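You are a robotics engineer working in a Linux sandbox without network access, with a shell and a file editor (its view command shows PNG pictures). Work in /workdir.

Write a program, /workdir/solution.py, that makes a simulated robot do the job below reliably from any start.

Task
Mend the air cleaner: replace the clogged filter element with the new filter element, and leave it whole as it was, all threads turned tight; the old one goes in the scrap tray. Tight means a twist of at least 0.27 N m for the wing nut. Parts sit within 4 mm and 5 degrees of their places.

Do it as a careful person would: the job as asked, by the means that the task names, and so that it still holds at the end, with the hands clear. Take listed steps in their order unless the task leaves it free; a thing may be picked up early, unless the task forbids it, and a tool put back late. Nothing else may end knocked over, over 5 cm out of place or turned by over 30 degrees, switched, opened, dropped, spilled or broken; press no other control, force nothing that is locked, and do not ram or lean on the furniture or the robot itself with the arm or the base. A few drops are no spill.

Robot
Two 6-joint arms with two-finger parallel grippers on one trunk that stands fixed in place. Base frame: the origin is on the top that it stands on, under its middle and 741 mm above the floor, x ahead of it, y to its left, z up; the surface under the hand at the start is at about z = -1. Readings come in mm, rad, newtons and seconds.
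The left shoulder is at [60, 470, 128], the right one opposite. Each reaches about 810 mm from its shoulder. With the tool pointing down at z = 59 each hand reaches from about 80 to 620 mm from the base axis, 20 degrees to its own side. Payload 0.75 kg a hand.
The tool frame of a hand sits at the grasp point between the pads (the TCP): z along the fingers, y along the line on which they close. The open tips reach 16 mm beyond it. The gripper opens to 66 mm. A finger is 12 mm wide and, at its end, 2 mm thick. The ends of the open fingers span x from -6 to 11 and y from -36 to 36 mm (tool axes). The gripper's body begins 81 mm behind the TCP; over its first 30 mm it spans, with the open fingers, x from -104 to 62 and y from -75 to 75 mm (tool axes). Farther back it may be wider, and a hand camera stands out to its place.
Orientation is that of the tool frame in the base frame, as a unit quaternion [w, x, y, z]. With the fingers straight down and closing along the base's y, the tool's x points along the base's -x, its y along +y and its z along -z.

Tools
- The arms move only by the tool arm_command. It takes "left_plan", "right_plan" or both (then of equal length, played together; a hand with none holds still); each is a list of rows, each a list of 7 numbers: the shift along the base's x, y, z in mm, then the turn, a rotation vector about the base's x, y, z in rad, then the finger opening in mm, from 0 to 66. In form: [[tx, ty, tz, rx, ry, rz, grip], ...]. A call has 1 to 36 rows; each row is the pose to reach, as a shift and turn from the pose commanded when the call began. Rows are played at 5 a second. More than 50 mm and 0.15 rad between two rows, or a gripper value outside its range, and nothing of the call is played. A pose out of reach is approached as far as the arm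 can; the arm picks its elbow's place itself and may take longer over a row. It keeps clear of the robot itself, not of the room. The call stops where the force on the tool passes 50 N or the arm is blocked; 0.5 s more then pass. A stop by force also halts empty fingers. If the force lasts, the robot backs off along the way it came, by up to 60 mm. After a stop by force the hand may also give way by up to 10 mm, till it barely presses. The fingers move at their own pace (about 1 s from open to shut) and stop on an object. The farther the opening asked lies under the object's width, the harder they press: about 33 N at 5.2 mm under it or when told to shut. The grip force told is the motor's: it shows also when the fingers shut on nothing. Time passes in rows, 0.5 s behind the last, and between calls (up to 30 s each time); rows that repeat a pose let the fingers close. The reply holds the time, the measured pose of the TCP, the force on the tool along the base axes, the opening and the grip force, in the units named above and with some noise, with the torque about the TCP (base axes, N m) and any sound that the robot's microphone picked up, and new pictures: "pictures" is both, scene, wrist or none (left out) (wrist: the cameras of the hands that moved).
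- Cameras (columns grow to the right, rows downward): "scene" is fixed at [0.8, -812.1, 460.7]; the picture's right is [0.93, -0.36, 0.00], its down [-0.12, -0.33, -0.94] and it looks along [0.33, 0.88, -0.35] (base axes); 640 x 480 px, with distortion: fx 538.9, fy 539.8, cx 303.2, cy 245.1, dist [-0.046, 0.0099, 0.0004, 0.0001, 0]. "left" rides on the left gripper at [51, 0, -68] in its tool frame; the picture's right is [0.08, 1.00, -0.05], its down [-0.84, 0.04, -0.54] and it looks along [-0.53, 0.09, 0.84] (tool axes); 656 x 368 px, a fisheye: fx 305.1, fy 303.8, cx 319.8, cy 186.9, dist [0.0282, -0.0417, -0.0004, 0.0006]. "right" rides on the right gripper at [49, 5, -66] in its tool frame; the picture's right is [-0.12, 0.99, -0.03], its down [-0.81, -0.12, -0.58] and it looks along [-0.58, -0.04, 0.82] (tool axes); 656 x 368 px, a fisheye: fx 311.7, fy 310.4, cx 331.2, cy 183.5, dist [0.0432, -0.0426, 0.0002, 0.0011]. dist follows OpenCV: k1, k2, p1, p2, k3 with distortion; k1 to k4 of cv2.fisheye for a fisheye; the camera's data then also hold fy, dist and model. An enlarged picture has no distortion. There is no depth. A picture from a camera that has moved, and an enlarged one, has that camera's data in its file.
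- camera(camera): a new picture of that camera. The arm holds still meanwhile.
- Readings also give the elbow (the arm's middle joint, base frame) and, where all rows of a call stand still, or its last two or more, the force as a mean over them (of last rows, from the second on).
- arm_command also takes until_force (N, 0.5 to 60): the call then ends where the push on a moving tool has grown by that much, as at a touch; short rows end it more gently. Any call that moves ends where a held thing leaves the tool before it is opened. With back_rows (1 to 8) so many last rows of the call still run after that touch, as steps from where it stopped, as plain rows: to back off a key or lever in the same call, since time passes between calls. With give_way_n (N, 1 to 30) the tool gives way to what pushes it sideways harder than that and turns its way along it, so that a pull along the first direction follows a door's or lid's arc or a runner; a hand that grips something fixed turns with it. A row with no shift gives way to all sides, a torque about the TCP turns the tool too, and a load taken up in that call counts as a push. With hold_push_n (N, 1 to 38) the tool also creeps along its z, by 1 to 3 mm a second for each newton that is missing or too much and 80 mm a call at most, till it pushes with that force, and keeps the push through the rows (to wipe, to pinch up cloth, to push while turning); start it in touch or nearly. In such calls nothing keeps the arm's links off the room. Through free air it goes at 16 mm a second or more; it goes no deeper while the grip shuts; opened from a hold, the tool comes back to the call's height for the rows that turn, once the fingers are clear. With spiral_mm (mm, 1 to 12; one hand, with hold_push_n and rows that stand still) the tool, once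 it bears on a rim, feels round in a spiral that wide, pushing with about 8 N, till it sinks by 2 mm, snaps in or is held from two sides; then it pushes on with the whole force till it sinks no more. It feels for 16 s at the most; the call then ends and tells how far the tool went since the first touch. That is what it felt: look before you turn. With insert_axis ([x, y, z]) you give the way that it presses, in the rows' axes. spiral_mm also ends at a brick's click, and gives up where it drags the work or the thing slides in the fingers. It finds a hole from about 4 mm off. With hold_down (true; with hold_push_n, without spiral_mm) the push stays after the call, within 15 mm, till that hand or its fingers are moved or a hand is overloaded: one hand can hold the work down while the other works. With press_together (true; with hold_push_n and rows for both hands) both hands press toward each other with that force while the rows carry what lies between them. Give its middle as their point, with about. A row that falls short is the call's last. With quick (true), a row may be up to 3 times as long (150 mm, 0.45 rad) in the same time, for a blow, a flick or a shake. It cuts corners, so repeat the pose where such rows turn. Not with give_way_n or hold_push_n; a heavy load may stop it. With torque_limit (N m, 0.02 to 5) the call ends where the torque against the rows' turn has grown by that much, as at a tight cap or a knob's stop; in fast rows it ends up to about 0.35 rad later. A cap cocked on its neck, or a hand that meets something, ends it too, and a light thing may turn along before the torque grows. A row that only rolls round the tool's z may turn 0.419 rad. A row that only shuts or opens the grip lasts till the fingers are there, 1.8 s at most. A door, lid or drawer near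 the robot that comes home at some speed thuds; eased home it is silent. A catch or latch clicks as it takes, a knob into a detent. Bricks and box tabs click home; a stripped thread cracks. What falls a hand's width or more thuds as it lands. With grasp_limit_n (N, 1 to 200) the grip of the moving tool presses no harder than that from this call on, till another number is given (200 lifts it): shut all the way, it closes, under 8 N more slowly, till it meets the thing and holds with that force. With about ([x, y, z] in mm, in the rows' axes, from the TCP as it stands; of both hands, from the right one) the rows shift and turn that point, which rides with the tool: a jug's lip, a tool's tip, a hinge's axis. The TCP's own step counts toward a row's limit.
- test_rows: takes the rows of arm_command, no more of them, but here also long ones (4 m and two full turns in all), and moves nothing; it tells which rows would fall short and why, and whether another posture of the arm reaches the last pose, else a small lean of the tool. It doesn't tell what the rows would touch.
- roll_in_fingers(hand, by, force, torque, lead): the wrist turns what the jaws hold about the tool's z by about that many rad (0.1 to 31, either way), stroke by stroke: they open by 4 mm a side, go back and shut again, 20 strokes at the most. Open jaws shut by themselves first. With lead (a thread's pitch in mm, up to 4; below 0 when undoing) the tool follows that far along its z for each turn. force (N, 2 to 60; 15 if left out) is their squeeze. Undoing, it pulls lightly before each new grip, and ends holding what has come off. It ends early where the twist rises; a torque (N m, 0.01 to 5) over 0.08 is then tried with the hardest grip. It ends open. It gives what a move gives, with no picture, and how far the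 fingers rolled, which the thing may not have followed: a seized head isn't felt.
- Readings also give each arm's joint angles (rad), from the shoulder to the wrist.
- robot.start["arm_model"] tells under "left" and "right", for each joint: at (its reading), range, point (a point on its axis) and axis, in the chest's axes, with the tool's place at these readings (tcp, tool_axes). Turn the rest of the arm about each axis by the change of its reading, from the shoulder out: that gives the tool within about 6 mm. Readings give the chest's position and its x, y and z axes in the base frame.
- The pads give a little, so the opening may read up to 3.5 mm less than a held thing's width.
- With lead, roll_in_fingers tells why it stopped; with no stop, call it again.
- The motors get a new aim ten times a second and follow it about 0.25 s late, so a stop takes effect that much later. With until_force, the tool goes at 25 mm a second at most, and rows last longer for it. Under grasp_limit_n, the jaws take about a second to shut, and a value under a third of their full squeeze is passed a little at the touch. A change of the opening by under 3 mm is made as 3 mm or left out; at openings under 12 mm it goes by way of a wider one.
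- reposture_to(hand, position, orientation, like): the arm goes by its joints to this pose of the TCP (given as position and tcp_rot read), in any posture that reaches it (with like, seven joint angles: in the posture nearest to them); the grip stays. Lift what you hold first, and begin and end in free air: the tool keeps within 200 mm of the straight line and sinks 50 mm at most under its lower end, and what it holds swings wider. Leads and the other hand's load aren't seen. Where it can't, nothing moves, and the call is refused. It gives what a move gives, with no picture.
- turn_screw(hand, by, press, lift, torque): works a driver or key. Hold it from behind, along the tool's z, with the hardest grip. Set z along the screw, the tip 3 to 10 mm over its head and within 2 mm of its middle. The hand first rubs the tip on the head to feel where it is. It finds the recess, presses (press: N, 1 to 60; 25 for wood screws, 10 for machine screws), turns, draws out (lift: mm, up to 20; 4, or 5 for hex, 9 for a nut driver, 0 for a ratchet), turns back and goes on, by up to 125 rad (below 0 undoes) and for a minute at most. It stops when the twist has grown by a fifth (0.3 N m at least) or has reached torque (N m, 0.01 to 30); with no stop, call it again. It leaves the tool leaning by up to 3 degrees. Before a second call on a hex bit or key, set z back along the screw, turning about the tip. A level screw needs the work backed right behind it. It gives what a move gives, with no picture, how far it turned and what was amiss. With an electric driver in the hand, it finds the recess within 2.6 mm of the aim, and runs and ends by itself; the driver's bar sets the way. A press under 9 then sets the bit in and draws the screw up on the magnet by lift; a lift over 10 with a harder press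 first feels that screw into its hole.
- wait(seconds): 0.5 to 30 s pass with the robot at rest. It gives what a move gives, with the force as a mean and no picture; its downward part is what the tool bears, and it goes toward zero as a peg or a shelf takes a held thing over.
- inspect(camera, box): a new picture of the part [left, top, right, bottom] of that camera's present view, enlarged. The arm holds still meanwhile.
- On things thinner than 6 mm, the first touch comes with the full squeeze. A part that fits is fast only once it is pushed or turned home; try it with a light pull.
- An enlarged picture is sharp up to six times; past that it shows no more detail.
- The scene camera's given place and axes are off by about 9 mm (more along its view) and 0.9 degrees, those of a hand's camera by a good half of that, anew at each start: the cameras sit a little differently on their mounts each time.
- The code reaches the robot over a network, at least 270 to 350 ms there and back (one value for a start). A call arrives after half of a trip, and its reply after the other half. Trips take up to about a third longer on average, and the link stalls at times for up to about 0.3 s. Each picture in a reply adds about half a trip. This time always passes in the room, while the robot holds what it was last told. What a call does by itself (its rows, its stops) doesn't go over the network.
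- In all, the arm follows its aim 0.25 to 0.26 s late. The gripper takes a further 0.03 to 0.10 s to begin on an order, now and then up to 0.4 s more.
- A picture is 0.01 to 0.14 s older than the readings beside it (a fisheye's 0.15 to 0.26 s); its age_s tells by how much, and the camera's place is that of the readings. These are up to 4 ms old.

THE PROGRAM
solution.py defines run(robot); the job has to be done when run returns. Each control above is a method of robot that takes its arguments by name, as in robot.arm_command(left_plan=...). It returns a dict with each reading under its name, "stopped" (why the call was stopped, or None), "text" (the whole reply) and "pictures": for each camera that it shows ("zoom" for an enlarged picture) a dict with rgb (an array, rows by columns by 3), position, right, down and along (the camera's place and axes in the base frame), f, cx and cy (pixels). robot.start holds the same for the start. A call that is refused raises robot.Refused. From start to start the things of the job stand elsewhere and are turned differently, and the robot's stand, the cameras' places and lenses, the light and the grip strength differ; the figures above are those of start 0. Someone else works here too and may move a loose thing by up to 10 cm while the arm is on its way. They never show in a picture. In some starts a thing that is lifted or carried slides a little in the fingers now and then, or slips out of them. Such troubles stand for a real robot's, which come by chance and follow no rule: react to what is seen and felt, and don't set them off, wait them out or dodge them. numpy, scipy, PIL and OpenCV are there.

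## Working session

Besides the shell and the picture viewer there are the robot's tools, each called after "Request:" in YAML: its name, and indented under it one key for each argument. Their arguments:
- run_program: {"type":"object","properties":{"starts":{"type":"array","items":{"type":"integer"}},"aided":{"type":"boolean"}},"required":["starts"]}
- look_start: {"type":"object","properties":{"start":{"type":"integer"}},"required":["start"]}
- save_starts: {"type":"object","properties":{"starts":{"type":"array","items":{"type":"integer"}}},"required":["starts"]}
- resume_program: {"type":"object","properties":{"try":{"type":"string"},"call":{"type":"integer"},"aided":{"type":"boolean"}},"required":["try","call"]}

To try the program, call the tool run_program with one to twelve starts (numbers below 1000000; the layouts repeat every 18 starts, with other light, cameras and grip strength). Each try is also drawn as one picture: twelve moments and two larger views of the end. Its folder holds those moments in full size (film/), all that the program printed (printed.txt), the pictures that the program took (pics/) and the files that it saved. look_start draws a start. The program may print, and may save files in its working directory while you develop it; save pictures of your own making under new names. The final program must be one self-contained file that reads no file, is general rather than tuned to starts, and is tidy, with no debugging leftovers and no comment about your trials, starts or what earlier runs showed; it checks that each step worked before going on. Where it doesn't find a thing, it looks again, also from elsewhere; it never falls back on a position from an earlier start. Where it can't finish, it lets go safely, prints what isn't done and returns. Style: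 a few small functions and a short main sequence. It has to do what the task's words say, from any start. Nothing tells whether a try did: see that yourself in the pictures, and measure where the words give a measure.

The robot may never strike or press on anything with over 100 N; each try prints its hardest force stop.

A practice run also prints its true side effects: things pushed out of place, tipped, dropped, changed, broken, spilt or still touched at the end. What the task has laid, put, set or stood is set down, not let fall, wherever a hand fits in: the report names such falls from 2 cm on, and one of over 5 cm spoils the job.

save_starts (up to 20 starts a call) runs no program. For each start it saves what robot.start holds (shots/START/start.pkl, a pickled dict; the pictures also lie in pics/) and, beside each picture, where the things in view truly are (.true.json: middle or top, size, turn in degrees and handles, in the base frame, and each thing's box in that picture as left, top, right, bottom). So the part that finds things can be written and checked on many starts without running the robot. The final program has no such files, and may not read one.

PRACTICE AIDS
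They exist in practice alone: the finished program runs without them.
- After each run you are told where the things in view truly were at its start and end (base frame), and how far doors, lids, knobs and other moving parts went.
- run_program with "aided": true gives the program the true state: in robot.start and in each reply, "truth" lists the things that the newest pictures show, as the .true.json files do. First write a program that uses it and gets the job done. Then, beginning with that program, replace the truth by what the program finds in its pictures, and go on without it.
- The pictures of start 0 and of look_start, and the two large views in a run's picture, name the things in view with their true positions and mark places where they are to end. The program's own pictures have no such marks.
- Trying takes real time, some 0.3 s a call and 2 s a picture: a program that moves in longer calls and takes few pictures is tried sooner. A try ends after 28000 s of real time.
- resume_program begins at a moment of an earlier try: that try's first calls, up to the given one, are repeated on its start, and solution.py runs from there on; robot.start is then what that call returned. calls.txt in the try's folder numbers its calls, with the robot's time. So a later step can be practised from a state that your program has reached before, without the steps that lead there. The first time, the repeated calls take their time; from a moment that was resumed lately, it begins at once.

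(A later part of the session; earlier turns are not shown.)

View /tmp/m.jpg

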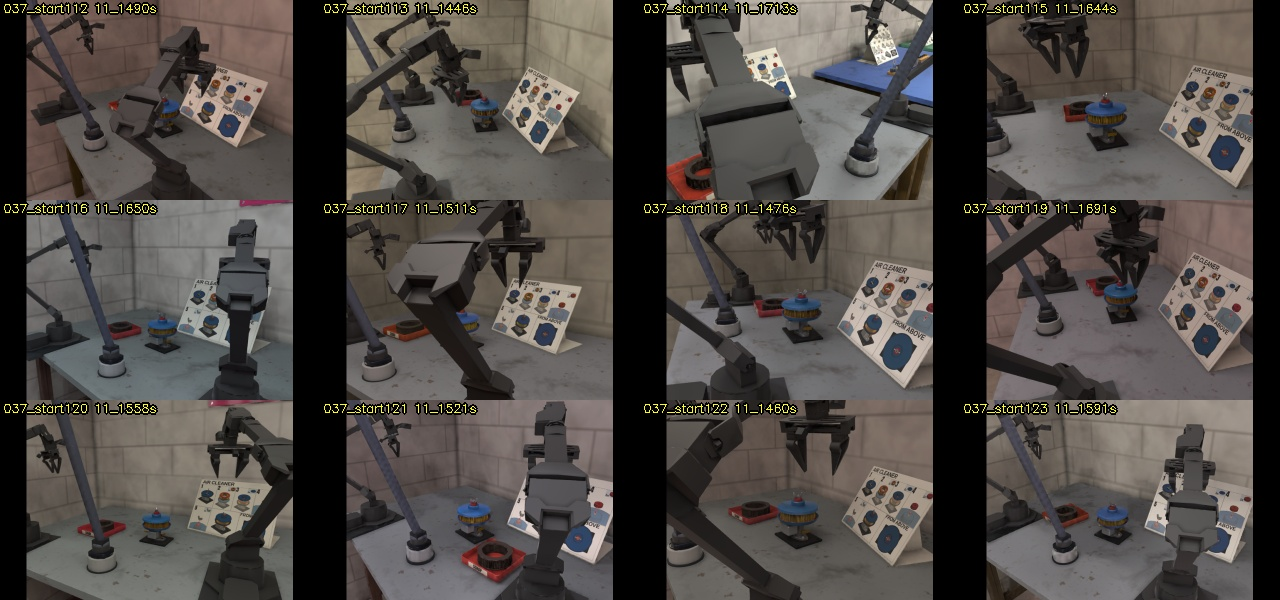

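Request:
run_program:
  starts: [124,125,126,127,128,129,144,147]

```text
start 124: the program ran to its end; ended at 1492 s after 838 calls; force stops 0; side effects: none; picture: runs/038_start124/film.png
truly, at the start (base frame, mm): new filter element middle [215.0, -268.0, 19.0], turned -7.0 degrees; air cleaner lid middle [313.0, -126.0, 131.0], turned -101.0 degrees; sealing washer middle [313.0, -126.0, 150.0], turned -101.0 degrees; wing nut middle [313.0, -126.0, 166.0], turned -101.0 degrees; clogged filter element middle [313.0, -126.0, 102.0], turned -101.0 degrees; scrap top [359.0, 216.0, 1.0], turned -113.0 degrees; air cleaner leaflet middle [537.0, -349.0, 123.0], turned -113.0 degrees; scrap tray middle [359.0, 216.0, 13.0], turned -113.0 degrees
truly, at the end (base frame, mm): new filter element middle [312.0, -127.0, 102.0], turned -48.0 degrees; air cleaner lid middle [313.0, -125.0, 131.0], turned -101.0 degrees; sealing washer middle [313.0, -126.0, 150.0], turned -79.0 degrees; wing nut middle [313.0, -126.0, 166.0], turned -22.0 degrees; clogged filter element middle [366.0, 219.0, 23.0], turned -51.0 degrees; scrap top [359.0, 216.0, 1.0], turned -113.0 degrees; scrap tray middle [359.0, 216.0, 13.0], turned -113.0 degrees; air cleaner leaflet middle [537.0, -349.0, 123.0], turned -113.0 degrees

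start 125: the program ran to its end; ended at 1487 s after 824 calls; force stops 0; side effects: none; picture: runs/038_start125/film.png
truly, at the start (base frame, mm): new filter element middle [138.0, -307.0, 13.0], turned 85.0 degrees; air cleaner lid middle [328.0, -98.0, 126.0], turned -99.0 degrees; sealing washer middle [328.0, -98.0, 145.0], turned -99.0 degrees; wing nut middle [328.0, -98.0, 163.0], turned 144.0 degrees; clogged filter element middle [328.0, -98.0, 97.0], turned -99.0 degrees; scrap top [354.0, 252.0, -5.0], turned -101.0 degrees; air cleaner leaflet middle [501.0, -402.0, 114.0], turned -106.0 degrees; scrap tray middle [354.0, 252.0, 7.0], turned -101.0 degrees
truly, at the end (base frame, mm): new filter element middle [328.0, -97.0, 97.0], turned 126.0 degrees; air cleaner lid middle [327.0, -97.0, 126.0], turned -50.0 degrees; sealing washer middle [327.0, -98.0, 145.0], turned -91.0 degrees; wing nut middle [328.0, -98.0, 161.0], turned -63.0 degrees; clogged filter element middle [363.0, 253.0, 17.0], turned -39.0 degrees; scrap top [354.0, 252.0, -5.0], turned -101.0 degrees; air cleaner leaflet middle [501.0, -402.0, 114.0], turned -106.0 degrees; scrap tray middle [354.0, 252.0, 7.0], turned -101.0 degrees

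start 126: the program ran to its end; ended at 1530 s after 875 calls; force stops 0; side effects: none; picture: runs/038_start126/film.png
truly, at the start (base frame, mm): new filter element middle [195.0, -300.0, 18.0], turned 165.0 degrees; air cleaner lid middle [359.0, -46.0, 116.0], turned -101.0 degrees; sealing washer middle [359.0, -46.0, 133.0], turned -101.0 degrees; wing nut middle [359.0, -46.0, 146.0], turned -101.0 degrees; clogged filter element middle [359.0, -46.0, 91.0], turned -101.0 degrees; scrap top [385.0, 304.0, 3.0], turned -114.0 degrees; air cleaner leaflet middle [596.0, -249.0, 133.0], turned -103.0 degrees; scrap tray middle [385.0, 304.0, 16.0], turned -114.0 degrees
truly, at the end (base frame, mm): new filter element middle [359.0, -44.0, 91.0], turned 176.0 degrees; air cleaner lid middle [360.0, -46.0, 116.0], turned -95.0 degrees; sealing washer middle [359.0, -46.0, 133.0], turned -8.0 degrees; wing nut middle [359.0, -46.0, 146.0], turned -143.0 degrees; clogged filter element middle [392.0, 305.0, 23.0], turned 18.0 degrees; scrap top [385.0, 304.0, 3.0], turned -114.0 degrees; scrap tray middle [385.0, 304.0, 16.0], turned -114.0 degrees

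start 127: the program ran to its end; ended at 1685 s after 924 calls; force stops 0; side effects: none; picture: runs/038_start127/film.png
truly, at the start (base frame, mm): new filter element middle [400.0, -213.0, 18.0], turned 64.0 degrees; air cleaner lid middle [371.0, -53.0, 117.0], turned -89.0 degrees; sealing washer middle [371.0, -53.0, 134.0], turned -89.0 degrees; wing nut middle [371.0, -53.0, 148.0], turned -89.0 degrees; clogged filter element middle [371.0, -53.0, 91.0], turned -89.0 degrees; scrap top [343.0, 283.0, 2.0], turned -88.0 degrees; scrap tray middle [343.0, 283.0, 13.0], turned -88.0 degrees; air cleaner leaflet middle [641.0, -190.0, 141.0], turned -91.0 degrees
truly, at the end (base frame, mm): new filter element middle [371.0, -52.0, 91.0], turned 124.0 degrees; air cleaner lid middle [372.0, -53.0, 117.0], turned -11.0 degrees; sealing washer middle [372.0, -53.0, 134.0], turned -102.0 degrees; wing nut middle [371.0, -53.0, 148.0], turned 28.0 degrees; clogged filter element middle [347.0, 289.0, 22.0], turned -20.0 degrees; scrap top [343.0, 283.0, 2.0], turned -88.0 degrees; scrap tray middle [343.0, 283.0, 13.0], turned -88.0 degrees

start 128: the program ran to its end; ended at 1543 s after 841 calls; force stops 0; side effects: none; picture: runs/038_start128/film.png
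truly, at the start (base frame, mm): new filter element middle [267.0, -240.0, 19.0], turned 62.0 degrees; air cleaner lid middle [340.0, 51.0, 128.0], turned -89.0 degrees; sealing washer middle [340.0, 51.0, 147.0], turned -89.0 degrees; wing nut middle [340.0, 51.0, 163.0], turned -34.0 degrees; clogged filter element middle [340.0, 51.0, 100.0], turned -89.0 degrees; scrap top [316.0, 375.0, 1.0], turned -75.0 degrees; scrap tray middle [316.0, 375.0, 12.0], turned -75.0 degrees; air cleaner leaflet middle [564.0, -210.0, 135.0], turned -82.0 degrees
truly, at the end (base frame, mm): new filter element middle [339.0, 51.0, 100.0], turned 119.0 degrees; air cleaner lid middle [339.0, 51.0, 128.0], turned -83.0 degrees; sealing washer middle [340.0, 51.0, 147.0], turned -91.0 degrees; wing nut middle [340.0, 51.0, 162.0], turned -49.0 degrees; clogged filter element middle [318.0, 381.0, 22.0], turned -49.0 degrees; scrap top [316.0, 375.0, 1.0], turned -75.0 degrees; scrap tray middle [316.0, 375.0, 12.0], turned -75.0 degrees

start 129: the program ran to its end; ended at 1438 s after 811 calls; force stops 0; side effects: none; picture: runs/038_start129/film.png
truly, at the start (base frame, mm): new filter element middle [259.0, -286.0, 19.0], turned 173.0 degrees; air cleaner lid middle [382.0, 19.0, 125.0], turned -84.0 degrees; sealing washer middle [382.0, 19.0, 143.0], turned -84.0 degrees; wing nut middle [382.0, 19.0, 157.0], turned -84.0 degrees; clogged filter element middle [382.0, 19.0, 97.0], turned -84.0 degrees; scrap top [322.0, 362.0, 2.0], turned -77.0 degrees; scrap tray middle [322.0, 362.0, 13.0], turned -77.0 degrees
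truly, at the end (base frame, mm): new filter element middle [383.0, 19.0, 97.0], turned -95.0 degrees; air cleaner lid middle [383.0, 19.0, 125.0], turned -81.0 degrees; sealing washer middle [383.0, 20.0, 143.0], turned -82.0 degrees; wing nut middle [382.0, 19.0, 157.0], turned -152.0 degrees; clogged filter element middle [323.0, 354.0, 23.0], turned -113.0 degrees; scrap top [322.0, 362.0, 2.0], turned -77.0 degrees; scrap tray middle [322.0, 362.0, 14.0], turned -77.0 degrees

start 144: the program ran to its end; ended at 1430 s after 819 calls; force stops 0; side effects: none; picture: runs/038_start144/film.png
truly, at the start (base frame, mm): new filter element middle [195.0, -300.0, 18.0], turned 165.0 degrees; air cleaner lid middle [359.0, -46.0, 116.0], turned -101.0 degrees; sealing washer middle [359.0, -46.0, 133.0], turned -101.0 degrees; wing nut middle [359.0, -46.0, 146.0], turned -101.0 degrees; clogged filter element middle [359.0, -46.0, 91.0], turned -101.0 degrees; scrap top [385.0, 304.0, 3.0], turned -114.0 degrees; scrap tray middle [385.0, 304.0, 16.0], turned -114.0 degrees; air cleaner leaflet middle [596.0, -249.0, 133.0], turned -103.0 degrees
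truly, at the end (base frame, mm): new filter element middle [360.0, -46.0, 91.0], turned -171.0 degrees; air cleaner lid middle [360.0, -45.0, 116.0], turned -101.0 degrees; sealing washer middle [359.0, -46.0, 133.0], turned 147.0 degrees; wing nut middle [359.0, -46.0, 146.0], turned -134.0 degrees; clogged filter element middle [394.0, 302.0, 23.0], turned -23.0 degrees; scrap tray middle [385.0, 304.0, 16.0], turned -114.0 degrees

start 147: the program ran to its end; ended at 1409 s after 783 calls; force stops 0; side effects: none; picture: runs/038_start147/film.png
truly, at the start (base frame, mm): new filter element middle [259.0, -286.0, 19.0], turned 173.0 degrees; air cleaner lid middle [382.0, 19.0, 125.0], turned -84.0 degrees; sealing washer middle [382.0, 19.0, 143.0], turned -84.0 degrees; wing nut middle [382.0, 19.0, 157.0], turned -84.0 degrees; clogged filter element middle [382.0, 19.0, 97.0], turned -84.0 degrees; scrap top [322.0, 362.0, 2.0], turned -77.0 degrees; scrap tray middle [322.0, 362.0, 13.0], turned -77.0 degrees
truly, at the end (base frame, mm): new filter element middle [383.0, 20.0, 97.0], turned -95.0 degrees; air cleaner lid middle [383.0, 19.0, 125.0], turned -95.0 degrees; sealing washer middle [382.0, 19.0, 143.0], turned -92.0 degrees; wing nut middle [382.0, 19.0, 157.0], turned -112.0 degrees; clogged filter element middle [323.0, 355.0, 23.0], turned -118.0 degrees; scrap top [323.0, 361.0, 2.0], turned -78.0 degrees; scrap tray middle [323.0, 361.0, 14.0], turned -78.0 degrees
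```

```bash
cd /workdir; cat runs/037_*/printed.txt runs/038_*/printed.txt | wc -c; cmp solution.py final_v3.py && cmp solution.py runs/038_start147/solution.py && echo same; tail -42 solution.py
```

```text
0
same


# ---------------------------------------------------------------- the job

def survey(cell):
    """Measure the arms and find the cleaner, the tray, the new element and room for the parts."""
    find_cleaner(cell)
    if not any(calibrate(cell, extra_roll) for extra_roll in (0, 0.35, -0.35, 0.15)):
        raise Trouble("the arms could not be calibrated")
    cell.parts = nut, washer, lid, old, new = make_parts(cell.scale)
    for part in (nut, washer, lid, old):
        part.pose = Pose(cell.on_axis(part.seat))
    find_tray(cell)
    locate(cell, new, cell.top)
    choose_places(cell, cell.nearest_arm(cell.top), [lid, nut, washer])
    return cell.parts


def withdraw(cell):
    free_hands(cell)
    for arm in sorted(cell.arms, key=lambda arm: arm.pose.p[2]):
        park(arm)


def run(robot):
    cell = Cell(robot)
    steps = []
    try:
        nut, washer, lid, old, new = survey(cell)
        steps = [(unscrew, nut), (take_off, washer), (take_off, lid), (scrap, old),
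                 (fit_on, new), (fit_on, lid), (fit_on, washer), (screw_on, nut), (tighten, nut)]
        while steps:
            step, part = steps[0]
            step(cell, part)
            steps.pop(0)
    except (Trouble, robot.Refused) as trouble:
        left = [f"{step.__name__.replace('_', ' ')} the {part.name}" for step, part in steps]
        print(f"Stopped: {trouble}. Not done: {', '.join(left) or 'the whole job'}.")
    try:
        withdraw(cell)
    except (Trouble, robot.Refused) as trouble:
        print(f"The hands are not clear: {trouble}.")
```

View /workdir/runs/037_start115/film.png

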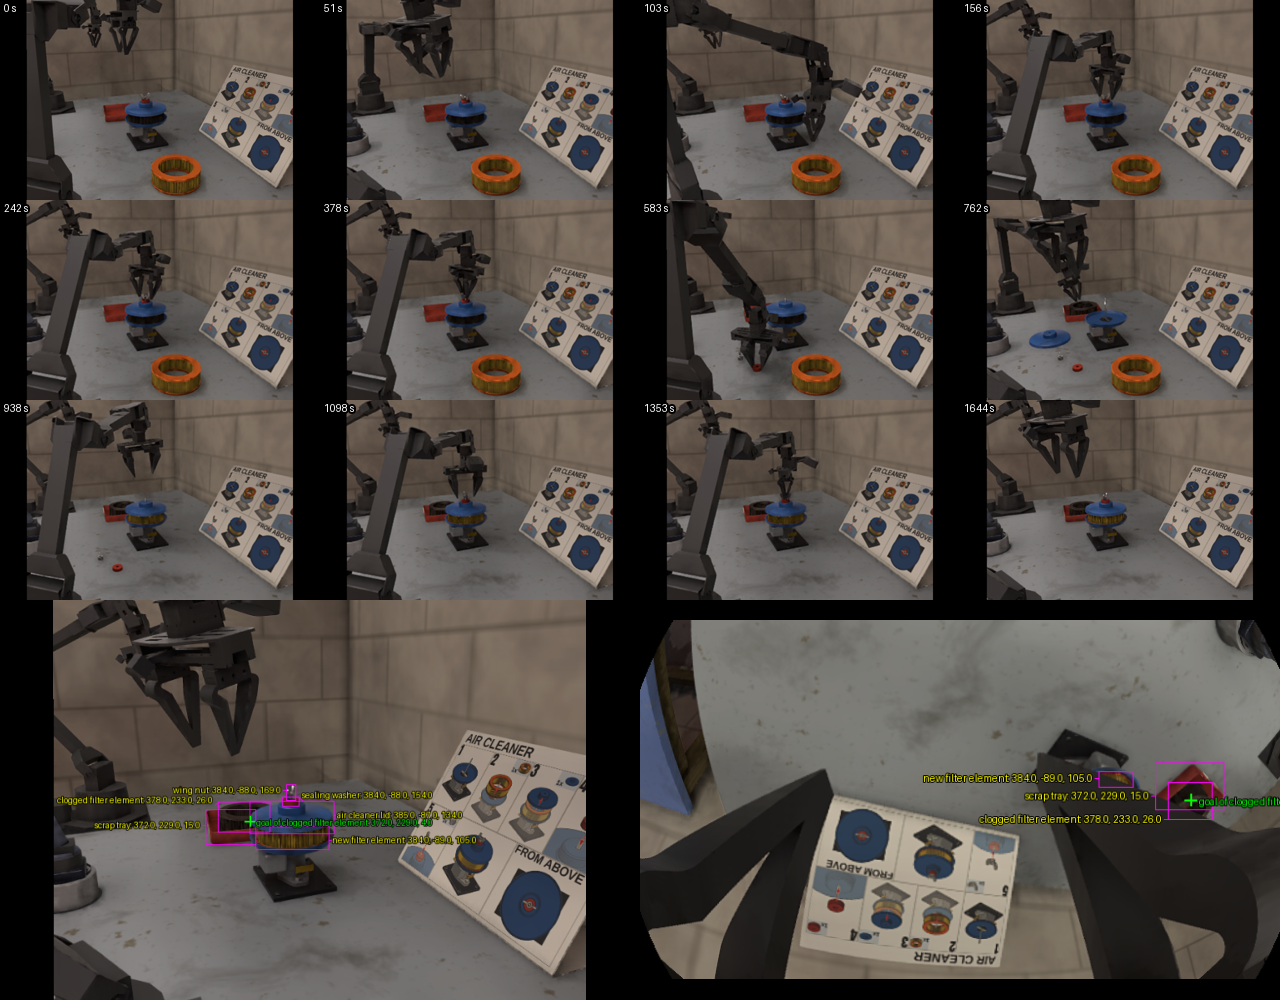

